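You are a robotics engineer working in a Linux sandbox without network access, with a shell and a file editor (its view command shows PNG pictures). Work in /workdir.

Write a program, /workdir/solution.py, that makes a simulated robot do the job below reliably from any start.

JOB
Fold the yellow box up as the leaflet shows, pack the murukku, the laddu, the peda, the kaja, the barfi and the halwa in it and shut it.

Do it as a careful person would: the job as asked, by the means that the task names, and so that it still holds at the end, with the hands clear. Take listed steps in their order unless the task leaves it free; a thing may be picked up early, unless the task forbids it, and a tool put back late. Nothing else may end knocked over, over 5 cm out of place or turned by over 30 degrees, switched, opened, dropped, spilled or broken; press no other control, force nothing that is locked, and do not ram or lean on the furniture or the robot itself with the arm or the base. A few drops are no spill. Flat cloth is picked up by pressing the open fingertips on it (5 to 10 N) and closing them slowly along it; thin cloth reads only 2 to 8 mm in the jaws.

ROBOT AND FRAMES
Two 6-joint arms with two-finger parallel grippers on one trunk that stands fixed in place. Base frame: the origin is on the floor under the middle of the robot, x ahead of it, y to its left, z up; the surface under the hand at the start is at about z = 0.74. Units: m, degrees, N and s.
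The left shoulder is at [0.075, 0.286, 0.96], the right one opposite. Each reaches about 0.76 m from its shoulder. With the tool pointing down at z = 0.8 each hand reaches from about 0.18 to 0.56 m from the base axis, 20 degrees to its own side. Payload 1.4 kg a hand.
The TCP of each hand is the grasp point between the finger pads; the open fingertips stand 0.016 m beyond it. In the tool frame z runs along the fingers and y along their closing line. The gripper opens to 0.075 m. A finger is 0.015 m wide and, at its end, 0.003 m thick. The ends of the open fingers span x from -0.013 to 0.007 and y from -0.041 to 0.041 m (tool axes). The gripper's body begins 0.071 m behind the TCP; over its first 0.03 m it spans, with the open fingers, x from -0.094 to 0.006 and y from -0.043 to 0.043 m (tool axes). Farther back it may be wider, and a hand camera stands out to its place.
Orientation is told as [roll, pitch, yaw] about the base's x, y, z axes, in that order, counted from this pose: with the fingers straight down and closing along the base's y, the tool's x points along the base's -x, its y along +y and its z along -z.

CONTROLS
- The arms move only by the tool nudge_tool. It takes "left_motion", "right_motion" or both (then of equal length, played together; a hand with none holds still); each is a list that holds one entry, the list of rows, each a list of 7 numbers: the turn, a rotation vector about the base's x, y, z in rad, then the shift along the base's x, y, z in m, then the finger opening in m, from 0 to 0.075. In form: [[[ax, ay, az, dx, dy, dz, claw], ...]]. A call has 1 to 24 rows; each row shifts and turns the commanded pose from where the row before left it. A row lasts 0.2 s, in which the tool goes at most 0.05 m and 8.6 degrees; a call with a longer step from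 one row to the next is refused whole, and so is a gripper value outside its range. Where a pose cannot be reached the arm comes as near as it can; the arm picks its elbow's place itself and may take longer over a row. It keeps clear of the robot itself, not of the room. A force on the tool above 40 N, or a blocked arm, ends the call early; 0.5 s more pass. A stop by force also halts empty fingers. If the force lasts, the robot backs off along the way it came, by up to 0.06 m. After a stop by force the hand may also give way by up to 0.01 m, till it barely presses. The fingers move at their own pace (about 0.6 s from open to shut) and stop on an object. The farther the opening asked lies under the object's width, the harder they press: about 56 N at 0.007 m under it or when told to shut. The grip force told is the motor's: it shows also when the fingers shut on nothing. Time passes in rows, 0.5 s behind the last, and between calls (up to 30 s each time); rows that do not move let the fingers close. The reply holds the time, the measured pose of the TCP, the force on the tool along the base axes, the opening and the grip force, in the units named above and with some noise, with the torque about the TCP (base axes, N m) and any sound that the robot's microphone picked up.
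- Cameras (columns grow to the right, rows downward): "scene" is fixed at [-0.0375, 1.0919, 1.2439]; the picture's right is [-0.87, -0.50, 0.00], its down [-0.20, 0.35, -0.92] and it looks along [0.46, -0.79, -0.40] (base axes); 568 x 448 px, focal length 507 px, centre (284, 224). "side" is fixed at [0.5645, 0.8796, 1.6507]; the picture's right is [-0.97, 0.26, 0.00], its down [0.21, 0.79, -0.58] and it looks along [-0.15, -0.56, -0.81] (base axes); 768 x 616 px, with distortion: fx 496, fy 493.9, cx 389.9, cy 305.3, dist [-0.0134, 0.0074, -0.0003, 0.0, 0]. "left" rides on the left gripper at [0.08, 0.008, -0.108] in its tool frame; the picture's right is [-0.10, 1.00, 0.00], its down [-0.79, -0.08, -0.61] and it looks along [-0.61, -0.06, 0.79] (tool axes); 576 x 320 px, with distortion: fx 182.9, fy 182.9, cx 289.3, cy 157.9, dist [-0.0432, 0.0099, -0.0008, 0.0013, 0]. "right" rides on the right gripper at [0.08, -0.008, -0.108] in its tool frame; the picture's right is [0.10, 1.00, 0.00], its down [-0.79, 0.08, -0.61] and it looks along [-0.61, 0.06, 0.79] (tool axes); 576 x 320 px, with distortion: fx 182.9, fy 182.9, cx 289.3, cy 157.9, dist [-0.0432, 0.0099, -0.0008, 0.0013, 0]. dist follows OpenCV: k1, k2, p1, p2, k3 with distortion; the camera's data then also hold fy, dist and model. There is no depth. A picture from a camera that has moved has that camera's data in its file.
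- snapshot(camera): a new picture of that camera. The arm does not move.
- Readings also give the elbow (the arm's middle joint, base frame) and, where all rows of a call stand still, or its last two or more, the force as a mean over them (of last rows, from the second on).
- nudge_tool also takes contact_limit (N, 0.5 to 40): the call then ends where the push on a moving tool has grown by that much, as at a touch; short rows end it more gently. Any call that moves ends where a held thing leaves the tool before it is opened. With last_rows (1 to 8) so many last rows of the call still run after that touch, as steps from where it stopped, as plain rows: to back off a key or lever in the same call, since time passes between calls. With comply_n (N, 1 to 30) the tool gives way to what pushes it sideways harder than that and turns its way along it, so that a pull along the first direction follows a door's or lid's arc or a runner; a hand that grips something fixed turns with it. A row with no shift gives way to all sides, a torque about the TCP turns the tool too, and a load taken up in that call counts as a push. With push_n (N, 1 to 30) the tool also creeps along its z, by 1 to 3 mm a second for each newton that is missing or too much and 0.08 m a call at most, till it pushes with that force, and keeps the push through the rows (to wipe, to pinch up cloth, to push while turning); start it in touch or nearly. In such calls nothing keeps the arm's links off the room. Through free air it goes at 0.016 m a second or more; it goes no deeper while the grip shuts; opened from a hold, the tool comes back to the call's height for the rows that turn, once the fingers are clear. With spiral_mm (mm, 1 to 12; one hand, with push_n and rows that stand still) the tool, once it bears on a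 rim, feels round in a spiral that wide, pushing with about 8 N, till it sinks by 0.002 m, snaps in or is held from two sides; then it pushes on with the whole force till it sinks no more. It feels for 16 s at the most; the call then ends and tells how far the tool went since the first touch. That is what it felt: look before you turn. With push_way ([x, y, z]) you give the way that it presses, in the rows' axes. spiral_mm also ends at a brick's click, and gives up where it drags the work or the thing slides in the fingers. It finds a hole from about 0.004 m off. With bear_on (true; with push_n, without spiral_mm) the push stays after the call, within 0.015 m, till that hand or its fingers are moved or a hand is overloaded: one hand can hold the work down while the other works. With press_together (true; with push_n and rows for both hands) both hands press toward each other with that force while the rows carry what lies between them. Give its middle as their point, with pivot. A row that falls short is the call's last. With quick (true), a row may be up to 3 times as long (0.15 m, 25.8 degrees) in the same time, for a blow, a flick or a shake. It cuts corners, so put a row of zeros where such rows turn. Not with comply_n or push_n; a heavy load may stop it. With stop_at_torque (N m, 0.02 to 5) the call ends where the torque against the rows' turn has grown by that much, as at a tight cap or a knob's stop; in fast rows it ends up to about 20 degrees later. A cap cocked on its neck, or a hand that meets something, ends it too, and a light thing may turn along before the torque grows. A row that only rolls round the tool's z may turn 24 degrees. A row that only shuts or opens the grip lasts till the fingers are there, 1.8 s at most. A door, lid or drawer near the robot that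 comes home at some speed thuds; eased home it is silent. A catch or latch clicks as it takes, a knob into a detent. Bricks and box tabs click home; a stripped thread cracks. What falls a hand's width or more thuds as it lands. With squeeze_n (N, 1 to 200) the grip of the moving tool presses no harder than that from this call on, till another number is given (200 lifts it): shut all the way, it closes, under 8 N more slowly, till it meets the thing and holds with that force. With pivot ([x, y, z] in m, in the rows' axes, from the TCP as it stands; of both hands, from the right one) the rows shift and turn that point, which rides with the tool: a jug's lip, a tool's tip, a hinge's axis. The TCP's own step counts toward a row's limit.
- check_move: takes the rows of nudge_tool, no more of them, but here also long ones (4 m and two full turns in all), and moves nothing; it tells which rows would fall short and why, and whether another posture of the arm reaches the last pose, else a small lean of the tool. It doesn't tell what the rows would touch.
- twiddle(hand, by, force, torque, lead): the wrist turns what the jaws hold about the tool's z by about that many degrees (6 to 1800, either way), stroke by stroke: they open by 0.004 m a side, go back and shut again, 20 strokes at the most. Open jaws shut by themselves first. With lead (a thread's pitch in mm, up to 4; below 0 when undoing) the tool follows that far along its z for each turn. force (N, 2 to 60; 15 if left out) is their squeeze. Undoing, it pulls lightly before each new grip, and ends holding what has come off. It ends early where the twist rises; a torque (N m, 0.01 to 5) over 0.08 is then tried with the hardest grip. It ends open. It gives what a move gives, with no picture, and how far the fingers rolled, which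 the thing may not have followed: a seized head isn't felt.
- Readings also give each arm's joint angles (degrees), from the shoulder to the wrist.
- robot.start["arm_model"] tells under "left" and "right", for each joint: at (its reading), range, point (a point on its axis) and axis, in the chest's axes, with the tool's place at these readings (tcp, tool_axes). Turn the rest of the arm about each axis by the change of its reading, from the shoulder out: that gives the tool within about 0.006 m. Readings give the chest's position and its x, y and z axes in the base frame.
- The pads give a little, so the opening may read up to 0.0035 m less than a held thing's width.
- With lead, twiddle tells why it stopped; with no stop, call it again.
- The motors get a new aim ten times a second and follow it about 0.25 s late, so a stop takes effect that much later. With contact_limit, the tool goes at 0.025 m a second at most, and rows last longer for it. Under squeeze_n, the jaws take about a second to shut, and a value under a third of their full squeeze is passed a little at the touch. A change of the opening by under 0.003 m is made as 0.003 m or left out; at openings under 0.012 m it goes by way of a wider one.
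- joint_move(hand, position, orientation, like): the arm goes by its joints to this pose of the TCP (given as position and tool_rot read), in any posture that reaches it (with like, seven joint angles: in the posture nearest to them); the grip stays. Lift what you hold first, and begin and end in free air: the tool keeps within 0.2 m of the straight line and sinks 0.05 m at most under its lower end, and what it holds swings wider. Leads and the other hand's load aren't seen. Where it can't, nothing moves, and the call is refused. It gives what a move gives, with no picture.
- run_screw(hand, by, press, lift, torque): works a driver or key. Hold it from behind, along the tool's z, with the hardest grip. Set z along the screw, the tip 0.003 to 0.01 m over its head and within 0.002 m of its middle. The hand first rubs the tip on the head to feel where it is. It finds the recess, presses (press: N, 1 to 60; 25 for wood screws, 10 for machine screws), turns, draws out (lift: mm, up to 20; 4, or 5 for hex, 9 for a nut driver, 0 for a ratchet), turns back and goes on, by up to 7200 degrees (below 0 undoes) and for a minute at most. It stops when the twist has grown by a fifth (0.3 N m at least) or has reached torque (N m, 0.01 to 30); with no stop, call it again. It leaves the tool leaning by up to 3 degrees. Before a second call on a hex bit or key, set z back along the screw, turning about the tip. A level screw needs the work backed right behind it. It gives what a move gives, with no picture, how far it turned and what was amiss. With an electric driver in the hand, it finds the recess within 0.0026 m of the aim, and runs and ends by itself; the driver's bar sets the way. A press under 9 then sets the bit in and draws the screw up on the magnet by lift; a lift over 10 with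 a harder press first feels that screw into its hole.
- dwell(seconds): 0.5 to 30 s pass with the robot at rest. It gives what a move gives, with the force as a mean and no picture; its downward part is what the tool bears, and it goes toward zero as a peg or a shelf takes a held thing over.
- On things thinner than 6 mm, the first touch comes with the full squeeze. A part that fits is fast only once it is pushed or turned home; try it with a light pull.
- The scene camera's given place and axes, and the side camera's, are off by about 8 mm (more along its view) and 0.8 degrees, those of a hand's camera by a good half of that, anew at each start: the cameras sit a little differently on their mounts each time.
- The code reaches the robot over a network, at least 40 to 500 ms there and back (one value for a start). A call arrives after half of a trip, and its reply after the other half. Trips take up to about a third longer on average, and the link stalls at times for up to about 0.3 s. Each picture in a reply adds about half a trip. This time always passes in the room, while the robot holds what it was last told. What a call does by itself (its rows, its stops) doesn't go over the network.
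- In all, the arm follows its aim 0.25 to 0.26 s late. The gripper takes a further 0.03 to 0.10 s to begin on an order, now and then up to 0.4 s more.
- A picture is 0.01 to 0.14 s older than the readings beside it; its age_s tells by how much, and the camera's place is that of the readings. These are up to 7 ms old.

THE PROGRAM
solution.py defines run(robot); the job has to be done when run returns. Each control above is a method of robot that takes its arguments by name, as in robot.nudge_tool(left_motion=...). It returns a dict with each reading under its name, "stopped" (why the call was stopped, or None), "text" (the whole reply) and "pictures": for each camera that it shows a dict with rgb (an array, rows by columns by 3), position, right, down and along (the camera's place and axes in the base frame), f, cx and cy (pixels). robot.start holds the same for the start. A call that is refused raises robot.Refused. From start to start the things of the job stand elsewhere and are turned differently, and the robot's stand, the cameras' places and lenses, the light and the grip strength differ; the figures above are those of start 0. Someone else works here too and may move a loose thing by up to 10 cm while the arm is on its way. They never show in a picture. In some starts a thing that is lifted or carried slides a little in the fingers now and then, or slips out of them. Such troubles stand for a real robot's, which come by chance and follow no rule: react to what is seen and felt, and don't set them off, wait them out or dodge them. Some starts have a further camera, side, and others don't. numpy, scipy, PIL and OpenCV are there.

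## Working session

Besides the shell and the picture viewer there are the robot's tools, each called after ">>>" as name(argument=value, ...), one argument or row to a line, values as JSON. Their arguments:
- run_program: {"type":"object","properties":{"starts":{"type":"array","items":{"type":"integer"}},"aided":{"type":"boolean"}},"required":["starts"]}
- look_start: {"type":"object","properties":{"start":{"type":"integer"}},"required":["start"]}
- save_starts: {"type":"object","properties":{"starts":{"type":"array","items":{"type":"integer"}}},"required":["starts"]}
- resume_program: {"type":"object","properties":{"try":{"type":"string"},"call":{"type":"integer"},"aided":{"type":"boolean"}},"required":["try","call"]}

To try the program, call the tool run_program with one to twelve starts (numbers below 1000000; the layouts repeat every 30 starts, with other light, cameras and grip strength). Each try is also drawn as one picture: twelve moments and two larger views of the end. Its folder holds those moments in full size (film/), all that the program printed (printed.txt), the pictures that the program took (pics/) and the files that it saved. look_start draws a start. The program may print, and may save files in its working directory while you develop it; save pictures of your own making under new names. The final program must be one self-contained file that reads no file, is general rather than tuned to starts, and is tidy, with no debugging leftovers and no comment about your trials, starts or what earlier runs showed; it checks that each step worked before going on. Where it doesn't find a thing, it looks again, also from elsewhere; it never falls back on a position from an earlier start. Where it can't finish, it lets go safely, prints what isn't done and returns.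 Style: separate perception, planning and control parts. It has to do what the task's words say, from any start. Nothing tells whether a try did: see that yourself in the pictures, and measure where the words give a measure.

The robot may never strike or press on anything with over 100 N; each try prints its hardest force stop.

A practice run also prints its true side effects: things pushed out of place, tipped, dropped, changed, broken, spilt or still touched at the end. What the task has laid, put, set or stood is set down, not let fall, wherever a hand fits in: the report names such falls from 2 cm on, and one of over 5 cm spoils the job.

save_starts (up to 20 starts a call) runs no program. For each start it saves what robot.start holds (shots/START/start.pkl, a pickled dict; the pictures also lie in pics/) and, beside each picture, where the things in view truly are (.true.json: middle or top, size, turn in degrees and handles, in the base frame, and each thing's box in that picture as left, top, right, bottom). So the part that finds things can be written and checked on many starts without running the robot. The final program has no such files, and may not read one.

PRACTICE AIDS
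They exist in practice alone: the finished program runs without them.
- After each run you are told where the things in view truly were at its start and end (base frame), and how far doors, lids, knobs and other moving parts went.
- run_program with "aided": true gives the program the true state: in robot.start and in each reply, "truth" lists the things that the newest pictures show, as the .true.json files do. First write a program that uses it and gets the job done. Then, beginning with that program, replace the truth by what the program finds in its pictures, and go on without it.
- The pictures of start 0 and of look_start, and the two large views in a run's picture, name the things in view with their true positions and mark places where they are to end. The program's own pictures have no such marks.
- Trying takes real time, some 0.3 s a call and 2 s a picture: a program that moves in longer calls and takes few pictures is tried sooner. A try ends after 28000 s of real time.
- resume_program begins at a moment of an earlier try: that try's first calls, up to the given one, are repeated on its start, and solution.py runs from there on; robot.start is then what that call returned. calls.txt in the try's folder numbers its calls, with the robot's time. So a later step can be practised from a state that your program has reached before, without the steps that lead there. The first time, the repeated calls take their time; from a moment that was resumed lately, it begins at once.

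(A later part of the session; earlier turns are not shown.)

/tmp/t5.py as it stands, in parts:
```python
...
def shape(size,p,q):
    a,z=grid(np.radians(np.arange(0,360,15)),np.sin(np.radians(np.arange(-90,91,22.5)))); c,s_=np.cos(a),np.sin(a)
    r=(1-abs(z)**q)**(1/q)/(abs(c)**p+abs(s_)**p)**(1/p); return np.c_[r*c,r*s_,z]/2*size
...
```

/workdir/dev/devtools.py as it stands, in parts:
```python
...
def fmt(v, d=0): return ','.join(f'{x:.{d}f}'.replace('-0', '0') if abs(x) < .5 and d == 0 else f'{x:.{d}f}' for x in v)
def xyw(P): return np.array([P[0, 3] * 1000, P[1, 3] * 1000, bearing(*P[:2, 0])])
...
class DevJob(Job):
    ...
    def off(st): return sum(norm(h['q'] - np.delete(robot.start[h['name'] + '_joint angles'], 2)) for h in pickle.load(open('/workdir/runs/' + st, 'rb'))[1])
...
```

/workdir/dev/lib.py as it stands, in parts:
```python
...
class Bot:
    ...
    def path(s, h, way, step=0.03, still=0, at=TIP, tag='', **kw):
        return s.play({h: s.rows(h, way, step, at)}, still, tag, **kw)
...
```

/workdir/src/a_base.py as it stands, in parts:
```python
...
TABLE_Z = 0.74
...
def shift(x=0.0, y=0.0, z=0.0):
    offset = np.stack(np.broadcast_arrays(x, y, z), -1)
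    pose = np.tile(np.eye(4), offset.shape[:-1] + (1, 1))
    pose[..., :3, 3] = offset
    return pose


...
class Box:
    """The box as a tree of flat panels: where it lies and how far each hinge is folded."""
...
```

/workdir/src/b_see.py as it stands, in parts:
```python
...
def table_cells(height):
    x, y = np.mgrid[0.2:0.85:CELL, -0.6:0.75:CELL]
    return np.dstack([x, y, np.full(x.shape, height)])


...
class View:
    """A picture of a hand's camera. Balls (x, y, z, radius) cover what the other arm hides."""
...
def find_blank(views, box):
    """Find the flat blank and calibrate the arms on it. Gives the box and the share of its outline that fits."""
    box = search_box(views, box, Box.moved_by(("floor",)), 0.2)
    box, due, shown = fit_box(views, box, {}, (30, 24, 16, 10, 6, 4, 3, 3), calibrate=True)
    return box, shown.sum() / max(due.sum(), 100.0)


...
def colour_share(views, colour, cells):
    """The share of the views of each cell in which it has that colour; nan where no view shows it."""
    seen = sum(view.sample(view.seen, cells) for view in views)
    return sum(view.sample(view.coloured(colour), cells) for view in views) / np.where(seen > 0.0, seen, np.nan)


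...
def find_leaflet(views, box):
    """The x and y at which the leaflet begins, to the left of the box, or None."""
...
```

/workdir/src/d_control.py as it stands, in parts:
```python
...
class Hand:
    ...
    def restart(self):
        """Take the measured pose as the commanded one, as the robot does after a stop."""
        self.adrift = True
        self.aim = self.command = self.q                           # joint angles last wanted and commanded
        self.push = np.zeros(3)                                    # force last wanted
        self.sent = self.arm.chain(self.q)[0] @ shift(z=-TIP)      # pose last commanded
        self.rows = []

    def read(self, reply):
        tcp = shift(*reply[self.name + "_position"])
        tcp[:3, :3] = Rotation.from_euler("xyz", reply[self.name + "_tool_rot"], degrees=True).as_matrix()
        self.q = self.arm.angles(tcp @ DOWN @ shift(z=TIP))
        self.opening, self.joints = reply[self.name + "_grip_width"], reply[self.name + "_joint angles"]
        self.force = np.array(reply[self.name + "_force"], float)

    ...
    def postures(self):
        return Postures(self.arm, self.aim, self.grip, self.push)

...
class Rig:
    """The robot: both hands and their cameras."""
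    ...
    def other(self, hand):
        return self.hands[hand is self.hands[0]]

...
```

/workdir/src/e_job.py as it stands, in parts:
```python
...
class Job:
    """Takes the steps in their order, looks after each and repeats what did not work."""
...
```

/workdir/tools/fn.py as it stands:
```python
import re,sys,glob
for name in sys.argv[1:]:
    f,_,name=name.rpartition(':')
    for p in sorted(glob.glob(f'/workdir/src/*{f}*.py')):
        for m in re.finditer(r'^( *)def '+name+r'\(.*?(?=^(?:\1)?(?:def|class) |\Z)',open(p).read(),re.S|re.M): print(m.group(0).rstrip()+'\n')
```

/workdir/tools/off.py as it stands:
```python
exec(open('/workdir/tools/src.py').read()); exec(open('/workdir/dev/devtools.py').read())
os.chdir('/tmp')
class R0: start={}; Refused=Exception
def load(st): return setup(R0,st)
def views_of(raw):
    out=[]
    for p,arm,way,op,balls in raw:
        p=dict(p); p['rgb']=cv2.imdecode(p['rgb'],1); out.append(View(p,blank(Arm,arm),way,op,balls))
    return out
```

```bash
cd /workdir && cat runs/093_start114/log.txt | cut -c1-200; for d in runs/093_*; do echo "${d#*start}: $(grep -c 'PLAN anchor' $d/log.txt) anchors; $(grep -h 'DONE\|GAVE' $d/log.txt | sed 's/#\([0-9]*\) DONE.*/\1/' | tr '\n' ' ')"; done; grep -h "FAIL\|STOP\|ALARM" runs/093_*/log.txt | cut -c1-130
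```

```text
PLAN anchor left t: 0.9 left_position: [0.3595, 0.1664, 0.9513] left_tool_rot: [0.6, -0.7, -0.6] left_force: [-0.7, -
PLAN anchor right t: 1.6 left_position: [0.3595, 0.1664, 0.9513] left_tool_rot: [0.6, -0.7, -0.6] left_force: [0.0, 0.
#3 bring l 320,240,960 e -1,-1,-1 F 0,-1,0 g11 r 320,-80,960 e -1,0,1 F -2,-2,0 g11 | 305,247,10
CRASH 366, in survey
    Job.survey(s); spy = s.rig.robot; s.frame = s.box.pose
    ~~~~~~~~~~^^^
  File "solution.py", line 2032, in survey
    (self.box, share), self.tray = find_blank(views, self.box), find_tray(views)
                                   ~~~~~~~~~~^^^^^^^^^^^^^^^^^
  File "solution.py", line 618, in find_blank
    box = search_box(views, box, Box.moved_by(("floor",)), 0.2)
  File "solution.py", line 573, in search_box
    box = box.at(poses[sum(outline_votes(view, box.at(poses), chosen, slack) for view in views).argmax()])
                       ^^^^^^^^^^^^^^^^^^^^^^^^^^^^^^^^^^^^^^^^^^^^^^^^^^^^^^^^^^^^^^^^^^^^^^^^^^^^^^^
AttributeError: 'int' object has no attribute 'argmax'

102: 27 anchors; 31 92 143 200 240 275 296 366 385 408 422 491 510 535 546 
103: 23 anchors; 33 82 130 171 192 228 250 307 362 385 399 474 493 516 527 
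104: 24 anchors; 31 79 128 166 188 228 249 317 339 361 377 444 463 488 499 
105: 28 anchors; 32 98 168 210 234 269 291 362 411 434 448 580 599 624 635 
108: 26 anchors; 31 115 162 200 222 264 288 356 375 407 422 516 535 567 578 
109: 26 anchors; 31 92 141 179 201 236 258 327 348 370 384 459 478 501 512 
110: 28 anchors; 32 92 152 208 229 266 290 359 400 422 436 530 549 570 581 
111: 26 anchors; 33 96 146 199 221 259 281 351 370 402 416 490 509 535 546 
112: 27 anchors; 31 124 173 225 250 288 312 369 389 411 425 500 519 540 551 
113: 25 anchors; 31 93 142 180 208 246 268 338 357 380 394 461 480 505 516 
114: 2 anchors; 
98: 27 anchors; 31 80 166 204 260 300 321 390 412 434 448 518 537 561 572 
#525 STOP push_on stopped in row 4 (left hand): the held thing left the tool; the commanded pose is now the measured one | 332,5,-
#478 STOP push_on stopped in row 4 (left hand): the held thing left the tool; the commanded pose is now the measured one | bw=89 r
#508 FAIL the fingers have missed the halwa
#528 FAIL the halwa is not in the fingers
#548 FAIL the halwa is not in the fingers
#614 STOP push_on stopped in row 4 (right hand): the held thing left the tool; the commanded pose is now the measured one | tf=92
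#45 FAIL the hands have no room, wherever the box lies
#437 FAIL the fingers have missed the murukku
#313 STOP 219/219 t3.1 stopped in row 4 (left hand): the held thing left the tool; the commanded pose is now the measured one | iw
#492 STOP push_on stopped in row 4 (left hand): the held thing left the tool; the commanded pose is now the measured one | 328,131
#467 FAIL the fingers have missed the peda
#337 STOP 219/219 t3.3 stopped in row 4 (left hand): the held thing left the tool; the commanded pose is now the measured one | iw
#526 STOP push_on stopped in row 4 (right hand): the held thing left the tool; the commanded pose is now the measured one | 316,42
#495 STOP push_on stopped in row 4 (left hand): the held thing left the tool; the commanded pose is now the measured one | bw=90 r
#551 STOP push_on stopped in row 4 (left hand): the held thing left the tool; the commanded pose is now the measured one | 331,0,-
```

```bash
cd /workdir && ls runs/093_start114/pics | tr '\n' ' '; cat > /tmp/r114.py <<'E'
exec(open('/workdir/tools/off.py').read())
import json
d='/workdir/runs/093_start114'
start=pickle.load(open('/workdir/shots/24/start.pkl','rb')) if os.path.exists('/workdir/shots/24/start.pkl') else None
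def pic(n):
    p=json.load(open(f'{d}/pics/{n}.json')); p['rgb']=cv2.imread(f'{d}/pics/{n}.png')[...,::-1]; return p
f=open(d+'/raw.pkl','rb'); R=[]
while True:
    try: R.append(pickle.load(f))
    except EOFError: break
class Rb: pass
Rb.start=start; rig=Rig(Rb); job=Job(rig)
for h in rig.hands: h.read(R[0][3]); h.restart()
views=[View(pic('000_'+h.name),h.arm,h.way,0.075,rig.other(h).postures().true) for h in rig.hands]
for h in rig.hands: h.read(R[2][3]); h.restart(); h.grip=0.0
views+=[View(pic(n+h.name),h.arm,h.way,0.011,rig.other(h).postures().true) for n,h in zip(('004_','005_'),rig.hands)]
box,share=find_blank(views,Box(shift(0.4,0.1,TABLE_Z))); print(fmt(xyw(box.pose)),share,find_leaflet(views,box),[h.arm.cast for h in rig.hands])
cells=table_cells(TABLE_Z); sh=colour_share(views,'table',cells)
im=np.nan_to_num(sh,nan=0.5)[::-1,::-1]; im=cv2.resize((im*255).astype(np.uint8),None,fx=2,fy=2,interpolation=0)
top=np.hstack([pic(n)['rgb'][...,::-1] for n in ('000_left','004_left')]); im=np.pad(np.dstack([im]*3),((0,0),(0,top.shape[1]-im.shape[1]),(0,0)))
cv2.imwrite('/workdir/view/a.png',np.vstack([top,im]))
E
python3 /tmp/r114.py; python3 tools/fn.py c_steps.py:views; grep -n "    def views" -A22 src/c_steps.py
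```

```text
000_left.json 000_left.png 000_right.json 000_right.png 000_scene.json 000_scene.png 000_side.json 000_side.png 004_left.json 004_left.png 005_right.json 005_right.png 133,215,10 0.45454545454545453 (0.464, 0.44000000000000006) [array([0., 0.]), array([ 0., -0.])]
256:    def views(self, box, targets, wish):
257-        """Poses from which the cameras see their targets. The wish gives the left hand's lean, yaw and distance."""
258-        ahead, left, yaw, distance = grid(*(value + step * np.arange(-2, 3) for value, step in zip(wish, (10, 10, 20))),
259-                                          wish[3] * np.array([1.0, 1.2, 1.4]))
260-        costs = ((ahead - wish[0]) ** 2 + (left - wish[1]) ** 2 + (yaw - wish[2]) ** 2 / 4) / 600 + 2.0 * distance / wish[3]
261-        options = []
262-        for hand, target in zip(self.hands, targets):
263-            sight = hand.arm.eye[:3, 3] + np.outer(distance, unit([-0.36, 0.0, 1.0]))
264-            poses = shift(*target) @ leaning(ahead, hand.side * left, hand.side * yaw) @ shift(*-sight.T)
265-            options.append(Options(hand, np.stack([poses, shift(z=-0.03) @ poses], 1), costs, self.blocks(box)))
266-        return {hand: path[0] for hand, path in best_pair([options, options[::-1]], "look").items()}
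267-
268-    def move(self, box, target):
269-        return self.carry(box, target) if box.braced() else self.slide(box, target)
270-
271-    def slide(self, box, target):
272-        """Both hands stand on the flat card and slide it."""
273-        options = []
274-        for hand in self.hands:
275-            spots = [(u, 0.05) for u in (-0.06, -0.02, 0.02, 0.06)]
276-            if box.angles[hand.name + " side"] < 3.0:
277-                spots = [(-0.12, 0.075), (-0.04, 0.12), (0.02, 0.12)]
278-            poses, costs = press_poses(box.pose, np.array(spots) * [1, hand.side])
```

View /workdir/view/a.png

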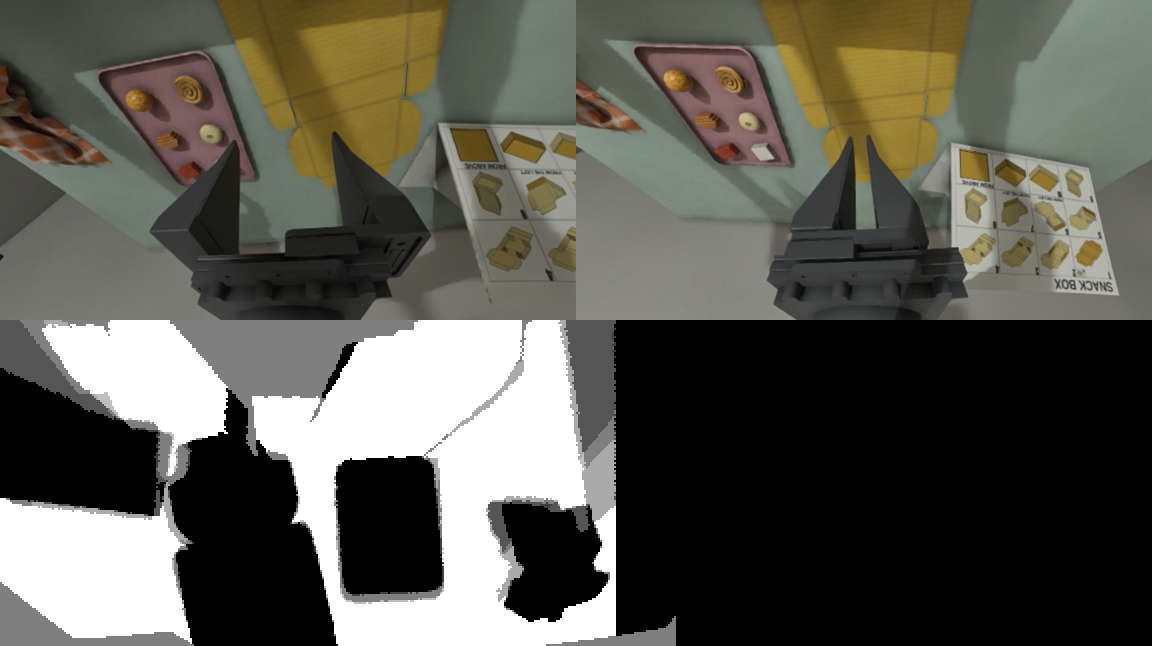

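```bash
cd /workdir && wc -l src/*.py && python3 tools/fn.py survey && python3 tools/fn.py find_blank && python3 tools/fn.py search_box && cat /tmp/r114.py
```

```text
   349 src/a_base.py
   380 src/b_see.py
   241 src/c_plan.py
   429 src/c_steps.py
   517 src/d_control.py
   388 src/e_job.py
  2304 total
    def survey(self):
        """Find the blank, the tray and the leaflet, and calibrate the arms."""
        views, self.box = self.rig.views(self.rig.robot.start), Box(shift(0.4, 0.1, TABLE_Z))
        for yaw in (10.0, -15.0, 30.0):
            for hand in self.rig.hands:
                hand.grip = 0.0
            self.rig.bring({hand: shift(0.32, 0.08 + 0.16 * hand.side, 0.96) @ leaning(5.0, 0.0, yaw) for hand in self.rig.hands}, [])
            views += self.rig.views()
            self.box = find_blank(views, self.box)[0]
            self.planner.furnish(leaflet=find_leaflet(views, self.box))
            views = []
            for wish in CALIBRATION:
                with contextlib.suppress(Failure):
                    views += self.take_views(apply(self.box.pose, [(0.0, 0.08, 0.0), (0.0, -0.1, 0.0)]), wish)
            (self.box, share), self.tray = find_blank(views, self.box), find_tray(views)
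            note('survey', len(views), round(share, 2), np.round(find_leaflet(views, self.box), 2).tolist())  # DEV
            if len(views) >= 10 and share > 0.85 and self.tray is not None:
                return self.planner.furnish(self.tray, find_leaflet(views, self.box))
            views = []
        raise Failure("the blank and the tray were not found")

def find_blank(views, box):
    """Find the flat blank and calibrate the arms on it. Gives the box and the share of its outline that fits."""
    box = search_box(views, box, Box.moved_by(("floor",)), 0.2)
    box, due, shown = fit_box(views, box, {}, (30, 24, 16, 10, 6, 4, 3, 3), calibrate=True)
    return box, shown.sum() / max(due.sum(), 100.0)

def search_box(views, box, chosen, reach):
    """The box's pose on a coarse grid round the one given that fits the pictures best."""
    chosen = chosen & (np.arange(len(chosen)) % 6 == 0)
    for step, count, slack in ((0.02, int(reach / 0.02), 12.0), (0.007, 3, 5.0)):
        x, y, yaw = grid(*[step * np.arange(-count, count + 1)] * 2, 350.0 * step * np.arange(-4, 5))
        poses = shift(x, y) @ box.pose @ turn(Z, yaw)
        box = box.at(poses[sum(outline_votes(view, box.at(poses), chosen, slack) for view in views).argmax()])
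    return box

exec(open('/workdir/tools/off.py').read())
import json
d='/workdir/runs/093_start114'
start=pickle.load(open('/workdir/shots/24/start.pkl','rb')) if os.path.exists('/workdir/shots/24/start.pkl') else None
def pic(n):
    p=json.load(open(f'{d}/pics/{n}.json')); p['rgb']=cv2.imread(f'{d}/pics/{n}.png')[...,::-1]; return p
f=open(d+'/raw.pkl','rb'); R=[]
while True:
    try: R.append(pickle.load(f))
    except EOFError: break
class Rb: pass
Rb.start=start; rig=Rig(Rb); job=Job(rig)
for h in rig.hands: h.read(R[0][3]); h.restart()
views=[View(pic('000_'+h.name),h.arm,h.way,0.075,rig.other(h).postures().true) for h in rig.hands]
for h in rig.hands: h.read(R[2][3]); h.restart(); h.grip=0.0
views+=[View(pic(n+h.name),h.arm,h.way,0.011,rig.other(h).postures().true) for n,h in zip(('004_','005_'),rig.hands)]
box,share=find_blank(views,Box(shift(0.4,0.1,TABLE_Z))); print(fmt(xyw(box.pose)),share,find_leaflet(views,box),[h.arm.cast for h in rig.hands])
cells=table_cells(TABLE_Z); sh=colour_share(views,'table',cells)
im=np.nan_to_num(sh,nan=0.5)[::-1,::-1]; im=cv2.resize((im*255).astype(np.uint8),None,fx=2,fy=2,interpolation=0)
top=np.hstack([pic(n)['rgb'][...,::-1] for n in ('000_left','004_left')]); im=np.pad(np.dstack([im]*3),((0,0),(0,top.shape[1]-im.shape[1]),(0,0)))
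cv2.imwrite('/workdir/view/a.png',np.vstack([top,im]))
```

```bash
cd /workdir && python3 tools/fn.py run && cat tools/exp.sh && cat tools/build.sh && cat tools/off.py
```

```text
def run(robot):
    job = Job(Rig(robot))
    steps = [("find the things", job.survey, None)] + job.steps()
    for number, (_, act, goal) in enumerate(steps):
        try:
            job.achieve(act, goal)
        except (Failure, robot.Refused) as failure:
            print(f"Not done: {', '.join(task for task, _, _ in steps[number:])} ({failure}).")
            job.rig.retreat()
            break
    else:
        print("The box is folded, packed and shut.")
    with contextlib.suppress(Failure):
        job.rig.bring({hand: hand.parked() for hand in job.rig.hands}, job.planner.blocks(job.box))

#!/bin/bash
# exp.sh < body : builds a dev solution.py
cd /workdir; cat > dev/exp.py; cat src/[a-e]_*.py dev/devtools.py dev/exp.py > solution.py; python3 -c "exec(compile(open('solution.py').read(),'solution.py','exec'))"
#!/bin/bash
# final build: strips DEV lines
cd /workdir; python3 - <<'P'
import glob,re
parts=[''.join(l for l in open(f) if not l.rstrip().endswith('# DEV')).strip('\n') for f in sorted(glob.glob('src/[a-e]_*.py'))]
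s=re.sub(r'\n{4,}','\n\n\n','\n\n\n'.join(parts))+'\n'
open('solution.py','w').write(s); exec(compile(s,'solution.py','exec'),{})
print(len(s.splitlines()),'lines; leftovers:',re.findall(r'.*(?:note\(|\.log =|os\.|sys\.|\.tag).*',s))
P
exec(open('/workdir/tools/src.py').read()); exec(open('/workdir/dev/devtools.py').read())
os.chdir('/tmp')
class R0: start={}; Refused=Exception
def load(st): return setup(R0,st)
def views_of(raw):
    out=[]
    for p,arm,way,op,balls in raw:
        p=dict(p); p['rgb']=cv2.imdecode(p['rgb'],1); out.append(View(p,blank(Arm,arm),way,op,balls))
    return out
```

```bash
cd /workdir && cat src/b_see.py
```

```text
# ======================================================================== perception

# Colours as log(red / green) and log(blue / green).
TINTS = [("table", -0.09, -0.11), ("tray", 0.28, -0.02), ("tray", 0.42, 0.0), ("white", 0.0, -0.05), ("cream", 0.09, -0.29),
         ("red", 0.78, -0.25), ("brown", 0.31, -0.62), ("brown", 0.34, -0.88), ("brown", 0.44, -0.7),
         ("card", 0.14, -0.72), ("card", 0.19, -0.92), ("card", 0.25, -1.2)]
# For each sweet: its colour, and how square it is from above and from the side (2 is round).
LOOKS = {"murukku": (0.31, -0.64, 2, 2), "laddu": (0.33, -0.9, 2, 2), "peda": (0.09, -0.3, 2, 3),
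         "kaja": (0.39, -0.6, 3, 5), "barfi": (0.02, -0.1, 8, 12), "halwa": (0.82, -0.33, 8, 6)}
CELL = 0.004                    # width of the cells into which the table top is divided
STAND_EDGE = (0.16, 0.84)       # x and z of the lower front edge of the robot's stand
WOBBLE = np.array([0.0007] * 3 + [0.17] * 3)    # how far a camera may be off its calibrated pose


def told_pose(picture):
    pose = shift(*picture["position"])
    pose[:3, :3] = Rotation.from_matrix(np.array([picture["right"], picture["down"], picture["along"]], float).T).as_matrix()
    return pose


def table_cells(height):
    x, y = np.mgrid[0.2:0.85:CELL, -0.6:0.75:CELL]
    return np.dstack([x, y, np.full(x.shape, height)])


def twist(first, second):
    """The small motion between two poses, as a shift and a turn (rad) about the base's origin."""
    motion = second @ inverse(first)
    return np.concatenate([motion[..., :3, 3], motion[..., [2, 0, 1], [1, 2, 0]]], -1)


def twists(function, values, spreads):
    """How the pose that a function gives moves when each value changes by its spread."""
    return twist(function(values), np.array([function(values + 1e-4 * step) for step in np.diag(spreads)])) / 1e-4


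class View:
    """A picture of a hand's camera. Balls (x, y, z, radius) cover what the other arm hides."""

    def __init__(self, picture, arm, way, opening, balls):
        self.arm, self.way = arm, way
        self.q = arm.angles(told_pose(picture) @ inverse(arm.eye))
        self.focal, self.centre = np.array([picture["f"], picture["fy"]]), np.array([picture["cx"], picture["cy"]]) - 0.5
        self.distortion = np.array(picture["dist"], float)
        self.wobble = np.zeros(6)
        self.settle()
        red, green, blue = cv2.split(cv2.GaussianBlur(np.asarray(picture["rgb"], np.float32), (0, 0), 0.8) + 4.0)
        self.tint = np.log(np.dstack([red / green, blue / green]))
        self.seen = self.unhidden(opening, balls)
        self.tint -= self.cast()
        self.chroma = red - blue
        self.yellow = np.where(self.tint[..., 1] < -0.48, 1.0, -1.0) * self.seen
        shade, disc = np.log(np.maximum(self.chroma, 4.0)), cv2.getStructuringElement(cv2.MORPH_ELLIPSE, (9, 9))
        card = cv2.morphologyEx(np.maximum(self.yellow, 0.0), cv2.MORPH_CLOSE, disc)
        self.grooves = cv2.morphologyEx(shade, cv2.MORPH_BLACKHAT, disc) * card
        self.slopes = (cv2.Sobel(shade, -1, 1, 0) + 1j * cv2.Sobel(shade, -1, 0, 1)) / 8.0 * cv2.erode(card, np.ones((5, 5)))

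    def camera(self, errors, wobble):
        return self.arm.camera(self.q, self.way, errors) @ shift(*wobble[:3]) @ turn_by(wobble[3:])

    def settle(self):
        self.pose = self.camera(self.arm.errors, self.wobble)

    def cast(self):
        """The picture's colour cast, judged by the table top, which is what a camera's first picture shows most of."""
        cells = table_cells(TABLE_Z)[:130:3, 40:-40:3]
        cells = cells[self.sample(self.seen, cells) > 0.0]
        casts = np.transpose([self.sample(self.tint[..., k], cells) for k in range(2)]) - TINTS[0][1:]
        if self.arm.cast is None:
            greys = np.r_[casts[np.abs(casts[:, 1]) < 0.42], np.zeros((1, 2))]
            self.arm.cast = greys[(cdist(greys, greys) < 0.06).sum(1).argmax()]
        casts = casts[norm(casts - self.arm.cast) < 0.2]
        return np.median(casts, 0) if len(casts) > 60 else self.arm.cast

    def unhidden(self, opening, balls):
        mask = np.ones(self.tint.shape[:2], np.uint8)
        finger = np.array([(0.004, 0, 0.002), (-0.01, 0, 0.002), (0.006, 0.022, -0.076), (0.006, 0, -0.076), (-0.09, 0, -0.071),
                           (-0.09, 0.02, -0.076)]) + opening / 2 * Y
        palm = np.transpose(grid((0.006, -0.05), (-0.046, 0.046), (-0.073, -0.136)))
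        for part in (finger, finger * [1, -1, 1], palm):
            cv2.fillConvexPoly(mask, cv2.convexHull(self.pixels(apply(self.arm.pose(self.q, self.way), part)).astype(np.int32)), 0)
        for ball in balls[apply(inverse(self.pose), balls[:, :3])[:, 2] > 0.02]:
            rim = ball[:3] + (ball[3] + 0.008) * unit(np.transpose(grid(*[(-1, 0, 1)] * 3)))
            cv2.fillConvexPoly(mask, cv2.convexHull(self.pixels(rim).astype(np.int32)), 0)
        return cv2.erode(mask, np.ones((13, 13), np.uint8), borderValue=0).astype(np.float32)

    def pixels(self, points):
        local = (points - self.pose[:3, 3]) @ self.pose[:3, :3]
        x, y = np.moveaxis(local[..., :2] / np.maximum(local[..., 2:], 0.2 * norm(local)[..., None]), -1, 0)
        (k1, k2, p1, p2, k3), square = self.distortion, np.minimum(x * x + y * y, 4.0)
        gain = 1.0 + square * (k1 + square * (k2 + square * k3))
        return self.centre + self.focal * np.stack([x * gain + 2 * p1 * x * y + p2 * (square + 2 * x * x),
                                                    y * gain + 2 * p2 * x * y + p1 * (square + 2 * y * y)], -1)

    def point(self, pixel, height):
        """What a pixel shows if it lies at that height."""
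        flat = cv2.undistortPoints(((pixel - self.centre) / self.focal).reshape(1, 1, 2), np.eye(3), self.distortion)
        ray = self.pose[:3, :3] @ np.r_[flat.ravel(), 1.0]
        return self.pose[:3, 3] + ray * (height - self.pose[2, 3]) / min(ray[2], -1e-3)

    def sample(self, image, points, order=0):
        return map_coordinates(image, np.moveaxis(self.pixels(points)[..., ::-1], -1, 0), order=order)

    def labels(self):
        return cdist(self.tint.reshape(-1, 2), [tint[1:] for tint in TINTS]).argmin(1).reshape(self.seen.shape)

    def coloured(self, *colours):
        return np.array([tint[0] in colours for tint in TINTS], np.uint8)[self.labels] * (self.seen > 0.0)

    def cover(self, box):
        """The pixels that the box would cover."""
        mask = np.zeros_like(self.seen)
        for name in Box.PANELS:
            cv2.fillPoly(mask, [(8 * self.pixels(box.corners(name))).astype(np.int32)], 1.0, shift=3)
        return mask

    def outlines(self, box, chosen):
        """Edge samples on the panels' near faces and in their middles, a pixel's step across them, and which face upward."""
        points, outward, normals = box.edges(chosen)
        rays = points - self.pose[:3, 3]
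        across = unit(cross(rays, cross(outward, normals)))
        across *= (np.sign((across * outward).sum(-1)) * norm(rays) / self.focal[0])[..., None]
        rims = (outward[..., 2] > 0.6) & Box.RIMS[chosen]
        return points - CARD / 2 * np.sign((normals * rays).sum(-1))[..., None] * normals, points, across, rims


def outline_votes(view, box, chosen, slack):
    """How many edge samples the picture shows within so many pixels, less those where it shows no card."""
    faces, _, across, _ = view.outlines(box, chosen)
    inside, outside = (view.sample(view.yellow, faces + steps * across) for steps in (-slack, slack + 1.0))
    return ((inside > 0.0) & (outside < 0.0)).sum(-1) - (inside < 0.0).sum(-1)


def likeness(view, box, chosen):
    """How well the picture fits the box's shape: in its area, its dark rims and the steps in shade where card lies before card."""
    cover, (faces, middles, across, rims) = view.cover(box), view.outlines(box, chosen)
    steps = np.arange(-1.5, 2.0)[:, None, None] * across
    slopes = view.sample(view.slopes, faces + steps, 1) * (unit(view.pixels(faces + across) - view.pixels(faces)) @ [1, -1j])
    shades = np.interp((np.abs(slopes.real) - np.abs(slopes.imag)).max(0), (0.0, 0.05), (-0.3, 0.7))
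    shades *= view.sample(cover * view.seen, faces + 4.0 * across)
    grooves = np.clip(view.sample(view.grooves, middles + steps).max(0) / 0.3, 0.0, 1.5) * rims
    return np.vdot(view.yellow, cover) / 30.0 + (shades + grooves)[~box.hides(middles, view.pose[:3, 3])].sum()


def match_edges(view, box, chosen, reach):
    """Look for the box's outline and rims within so many pixels.

    Gives the samples that should show, their places, a pixel's step across them and how many steps off they
    were found (nan if not at all).
    """
    faces, middles, across, rims = view.outlines(box, chosen)
    outer = ~view.sample(view.cover(box), np.array([middles + 1.7 * across, faces + 4.0 * across])).any(0)
    rise = (STAND_EDGE[1] - faces[:, 2]) / (view.pose[2, 3] - faces[:, 2])
    clear = faces[:, 0] + rise.clip(0.0, 1.0) * (view.pose[0, 3] - faces[:, 0]) > STAND_EDGE[0] + 0.015
    rims &= ~box.hides(middles, view.pose[:3, 3])
    used = (outer | rims) & clear & (view.sample(view.seen, faces + 4.0 * across) * view.sample(view.seen, faces - 3.0 * across) > 0.0)
    points, across, outer = np.where(outer[:, None], faces, middles)[used], across[used], outer[used]
    steps = np.arange(-reach - 3.0, reach + 4.1, 0.5)
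    lines = points[:, None] + steps[:, None] * across[:, None]
    yellow, chroma, grooves = view.sample(view.yellow, lines), view.sample(view.chroma, lines, 1), view.sample(view.grooves, lines, 1)
    response = np.where(outer[:, None], (chroma[:, 4:-10] - chroma[:, 8:-6]) / 8.0, grooves[:, 6:-8] / 0.15)
    valid = ~outer[:, None] | (yellow[:, 2:-12] > 0.0) & (yellow[:, 14:] < 0.0)
    before, middle, after = response[:, :-2], response[:, 1:-1], response[:, 2:]
    peaks = valid[:, 1:-1] & (middle > 1.0) & (middle >= before) & (middle > after)
    best = np.arange(len(points)), (peaks * middle * np.exp(-(steps[7:-9] / reach) ** 2)).argmax(1)
    offsets = (steps[7:-9] + 0.25 * (before - after) / np.minimum(before + after - 2 * middle, -1e-6))[best]
    return np.flatnonzero(chosen)[used], points, across, np.where(peaks[best], offsets, np.nan)


def fit_box(views, box, spreads, reaches, chosen=None, calibrate=False):
    """Fit the box's pose, the hinges that are given a spread and, if asked, the arms' errors to the pictures.

    Gives the box and, for each edge sample, how often it should have shown and how often it did.
    """
    chosen = np.ones(len(Box.OWNERS), bool) if chosen is None else chosen
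    arms = list(dict.fromkeys(view.arm for view in views)) if calibrate else []
    scale, start = np.r_[0.03, 0.03, 10.0, list(spreads.values())], box
    moved = np.transpose([np.ones(len(chosen))] * 3 + [Box.moved_by((name,)) for name in spreads])
    state = np.concatenate([0.0 * scale] + [(arm.errors - Arm.ERROR_MEAN) / Arm.ERROR_SPREAD for arm in arms]
                           + [view.wobble / WOBBLE for view in views])
    own, *slots = np.split(np.arange(len(state)), np.cumsum([len(scale)] + [17] * len(arms) + [6] * (len(views) - 1)))
    slots, sways = dict(zip(arms + views, slots)), {}
    for view in views:
        sways[view] = np.zeros((len(state), 6))
        sways[view][slots[view]] = twists(functools.partial(view.camera, view.arm.errors), view.wobble, WOBBLE)
        if calibrate:
            sways[view][slots[view.arm]] = twists(functools.partial(view.camera, wobble=view.wobble), view.arm.errors, Arm.ERROR_SPREAD)
    for reach in reaches:
        motions = np.r_[twists(lambda move: shift(*move[:2]) @ box.pose @ turn(Z, move[2]), np.zeros(3), scale[:3]),
                        np.reshape([twists(lambda angle: box.frame(name, angle[0]), np.zeros(1), [spread]) for name, spread in spreads.items()], (-1, 6))]
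        slopes, misses, due, shown = [], [], np.zeros(len(chosen)), np.zeros(len(chosen))
        for view in views:
            samples, points, across, offsets = match_edges(view, box, chosen, reach)
            pulls = np.c_[across, cross(points, across)] / norm(across)[:, None] ** 2
            slope = -pulls @ sways[view].T
            slope[:, own] = pulls @ motions.T * moved[samples]
            slopes.append(slope[np.isfinite(offsets)])
            misses.append(offsets[np.isfinite(offsets)])
            due[samples] += 1
            shown[samples] += np.abs(offsets) < 2.0
        slopes, misses, noise = np.concatenate(slopes), np.concatenate(misses), max(0.5, reach / 6)
        step = np.zeros(len(state))
        for width in (4.0, 3.0, 2.0, 1.0, 1.0, 1.0):
            weighted = slopes.T / (1.0 + ((misses - slopes @ step) / (noise * width)) ** 2) / (2.0 * noise) ** 2
            step = np.linalg.solve(weighted @ slopes + np.eye(len(state)), weighted @ misses - state)
        state = state + step
        x, y, yaw, *folds = state[own] * scale
        box = Box(shift(x, y) @ start.pose @ turn(Z, yaw), start.angles | {name: start.angles[name] + fold for name, fold in zip(spreads, folds)})
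        for arm in arms:
            arm.errors = Arm.ERROR_MEAN + Arm.ERROR_SPREAD * state[slots[arm]]
        for view in views:
            view.wobble = WOBBLE * state[slots[view]]
            view.settle()
    return box, due, shown


def search_box(views, box, chosen, reach):
    """The box's pose on a coarse grid round the one given that fits the pictures best."""
    chosen = chosen & (np.arange(len(chosen)) % 6 == 0)
    for step, count, slack in ((0.02, int(reach / 0.02), 12.0), (0.007, 3, 5.0)):
        x, y, yaw = grid(*[step * np.arange(-count, count + 1)] * 2, 350.0 * step * np.arange(-4, 5))
        poses = shift(x, y) @ box.pose @ turn(Z, yaw)
        box = box.at(poses[sum(outline_votes(view, box.at(poses), chosen, slack) for view in views).argmax()])
    return box


def search_angles(views, box, doubt):
    """The box with that row of a doubt's angles which fits the pictures best."""
    telling = Box.moved_by(doubt) & Box.moved_by(("left side", "right side", "tuck flap")) & (Box.SAMPLES[:, 1] > 0.01)
    return max((box.folded(dict(zip(doubt, row))) for row in zip(*doubt.values())),
               key=lambda shape: sum(likeness(view, shape, telling) for view in views))


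def find_box(views, box, doubts):
    """Find the box near where it should be, or else anywhere about. Gives it and the share of its outline that fits.

    Each doubt gives, for some hinges, rows of angles that they may have.
    """
    doubted = [name for doubt in doubts for name in doubt]
    sure = ~Box.moved_by(doubted)
    best, top = box, 0.0
    for wide in (False, False, True, True)[::1 if doubts else 2]:
        found = fit_box(views, search_box(views, box, sure, 0.12) if wide else box, {}, (12, 8, 5, 3), sure)[0]
        for doubt in doubts:
            found = search_angles(views, found, doubt)
        box = found.at(box.pose)
        spreads = {name: 6.0 if name in doubted else 2.0 for name, angle in box.angles.items()
                   if (name in doubted or angle > 8.0) and name not in found.held()}
        found, due, shown = fit_box(views, found.folded(found.held()), spreads, (6, 4, 3, 3))
        share = shown.sum() / max(due.sum(), 70.0)
        if top == 0.0 or share > top + 0.02: find_box.log = (wide, due, shown)  # DEV
        if share > top + 0.02:
            best, top = found, share
        if top > 0.8:
            break
    return best, top


def box_has_moved(views, box):
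    """Whether pictures from close by speak against the box's pose."""
    found, due, shown = fit_box(views, box, {}, (12, 8, 5, 3))
    box_has_moved.log = (due.sum(), shown.sum(), norm(found.corners("floor") - box.corners("floor")).max() * 1000)  # DEV
    return due.sum() > 30 and (shown.sum() < 0.35 * due.sum() or norm(found.corners("floor") - box.corners("floor")).max() > 0.008)


def find_blank(views, box):
    """Find the flat blank and calibrate the arms on it. Gives the box and the share of its outline that fits."""
    box = search_box(views, box, Box.moved_by(("floor",)), 0.2)
    box, due, shown = fit_box(views, box, {}, (30, 24, 16, 10, 6, 4, 3, 3), calibrate=True)
    return box, shown.sum() / max(due.sum(), 100.0)


def patches(mask, least):
    """The outlines of the patches in a mask that are at least so many pixels wide, largest first."""
    mask = cv2.morphologyEx(mask.astype(np.uint8), cv2.MORPH_OPEN, cv2.getStructuringElement(cv2.MORPH_ELLIPSE, (least, least)))
    outlines = cv2.findContours(mask, cv2.RETR_EXTERNAL, cv2.CHAIN_APPROX_NONE)[0]
    return [outline[:, 0] for outline in sorted(outlines, key=cv2.contourArea, reverse=True)]


def halves(outline):
    """An outline cut in two at its waist, as between two things that touch; nothing if it has no waist."""
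    steps = np.abs(np.subtract.outer(*[np.arange(len(outline))] * 2))
    waists = (cdist(outline, outline) + 8.0) / np.minimum(steps, len(outline) - steps).clip(1)
    first, last = sorted(np.unravel_index(waists.argmin(), waists.shape))
    return [outline[first:last + 1], np.r_[outline[last:], outline[:first + 1]]] if waists.min() < 0.47 else []


def colour_share(views, colour, cells):
    """The share of the views of each cell in which it has that colour; nan where no view shows it."""
    seen = sum(view.sample(view.seen, cells) for view in views)
    return sum(view.sample(view.coloured(colour), cells) for view in views) / np.where(seen > 0.0, seen, np.nan)


def find_tray(views):
    """The tray's pose, or None if it isn't seen whole."""
    cells = table_cells(TABLE_Z + TRAY[2] - 0.002)
    for outline in patches(colour_share(views, "tray", cells) >= 0.5, 3)[:2]:
        centre, size, angle = cv2.minAreaRect(cells[outline[:, 1], outline[:, 0], :2].astype(np.float32))
        if np.abs(np.sort(size)[::-1] - TRAY[:2]).max() < 0.016:
            return shift(*centre, TABLE_Z) @ turn(Z, wrap(angle + 90.0 * (size[0] < size[1]), 180.0))
    return None


def find_leaflet(views, box):
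    """The x and y at which the leaflet begins, to the left of the box, or None."""
    cells = table_cells(TABLE_Z)
    beside = apply(inverse(box.pose), cells)[..., 1] > 0.16
    for outline in patches(beside & (cells[..., 0] > 0.3) & (colour_share(views, "table", cells) < 0.3), 9)[:1]:
        x, y = cells[outline[:, 1], outline[:, 0], :2].T
        return x[y < y.min() + 0.2].min(), y.min()
    return None


@functools.cache
def sweet_shape(name):
    """Points on a sweet's surface, from the middle of its foot."""
    around, z = grid(np.radians(np.arange(0, 360, 15)), np.sin(np.radians(np.arange(-90, 91, 22.5))))
    x, y, (plan, profile) = np.cos(around), np.sin(around), LOOKS[name][2:]
    radius = (1.0 - np.abs(z) ** profile) ** (1 / profile) / (np.abs(x) ** plan + np.abs(y) ** plan) ** (1 / plan)
    return np.c_[radius * x, radius * y, z + 1.0] / 2 * SWEETS[name]


def fit_sweet(view, name, outline):
    """The pose at which a sweet would best fill an outline, and by how many m the two shapes differ."""
    ways = turn(Z, np.arange(0.0, 360.0, 15.0))[:, :2, 0].T
    middle = TRAY_Z + SWEETS[name][2] / 2
    centre = (outline.min(0) + outline.max(0)) / 2
    poses = shift(*view.point(centre, middle)[:2], TRAY_Z) @ turn(Z, np.arange(-90.0, 90.0, 3.0))
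    misses = (outline @ ways).max(0) - (view.pixels(apply(poses, sweet_shape(name))) @ ways).max(1)
    offsets = misses @ ways.T / 12
    misses -= offsets @ ways
    misfits = np.hypot(misses.std(1), 0.4 * misses.mean(1))
    place = view.point(centre + offsets[misfits.argmin()], middle)
    return placed(poses[misfits.argmin()], [*place[:2], TRAY_Z]), misfits.min() * norm(place - view.pose[:3, 3]) / view.focal[0]


def match_sweets(view, outline, box, known):
    """For each sweet, how doubtful it is that the outline shows it, and its pose. Known poses help to tell them apart."""
    inside = cv2.erode(cv2.fillPoly(np.zeros_like(view.seen), [outline], 1.0), np.ones((5, 5), np.uint8)) > 0.0
    if not (inside.any() and cv2.erode(view.seen, np.ones((3, 3), np.uint8))[outline[:, 1], outline[:, 0]].all()):
        return []
    tint, on_card, fits = np.median(view.tint[inside], 0), view.cover(box)[inside].mean() > 0.6, []
    for name, look in LOOKS.items():
        pose, misfit = fit_sweet(view, name, outline)
        strayed = min(norm((pose - known.get(name, pose))[:3, 3]) / 0.03, 1.5)
        doubt = norm([misfit / 0.0015, strayed, *(tint - look[:2]) / (0.04 + 0.12 * np.abs(look[:2]))])
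        fits.append((doubt if on_card == box.holds(pose) else np.inf, pose))
    return fits


def find_sweets(view, box, tray, known):
    """The sweets that a picture shows whole: how doubtful each is, and its pose."""
    outlines, fits = patches(cv2.morphologyEx(view.coloured("brown", "cream", "white", "red"), cv2.MORPH_CLOSE, np.ones((3, 3), np.uint8)), 7), []
    while outlines:
        outline = outlines.pop()
        place = view.point(outline.mean(0), TRAY_Z)
        if len(outline) < 700 and norm(place - view.pose[:3, 3]) < 0.5 and place[1] > tray[1, 3] - 0.17:
            whole = match_sweets(view, outline, box, known)
            parts = [] if any(doubt < 2.8 for doubt, _ in whole) else halves(outline)
            outlines += parts
            fits += [] if parts else whole
    doubts = np.minimum(np.reshape([doubt for doubt, _ in fits], (-1, len(LOOKS))), 4.0)
    return {list(LOOKS)[k]: fits[patch * len(LOOKS) + k] for patch, k in zip(*linear_sum_assignment(doubts)) if doubts[patch, k] < 4.0}


def gather_sweets(views, box, tray, known, lifted):
    """The least doubtful find of each sweet. Only sweets lie on the tray, whereas in the box bits of card can pass for one."""
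    finds, found = [], {}
    for view in views:
        for name, (doubt, pose) in find_sweets(view, box, tray, known).items():
            on_tray = (np.abs(inverse(tray) @ pose)[:2, 3] < TRAY[:2] / 2).all()
            if name in lifted or not box.holds(pose):
                finds.append((doubt - 1.7 * on_tray + box.holds(pose), name, pose))
    for doubt, name, pose in sorted(finds, key=lambda find: find[0]):
        if all(norm((pose - other)[:3, 3]) > 0.025 for _, other in found.values()):
            found.setdefault(name, (doubt, pose))
    return found
```

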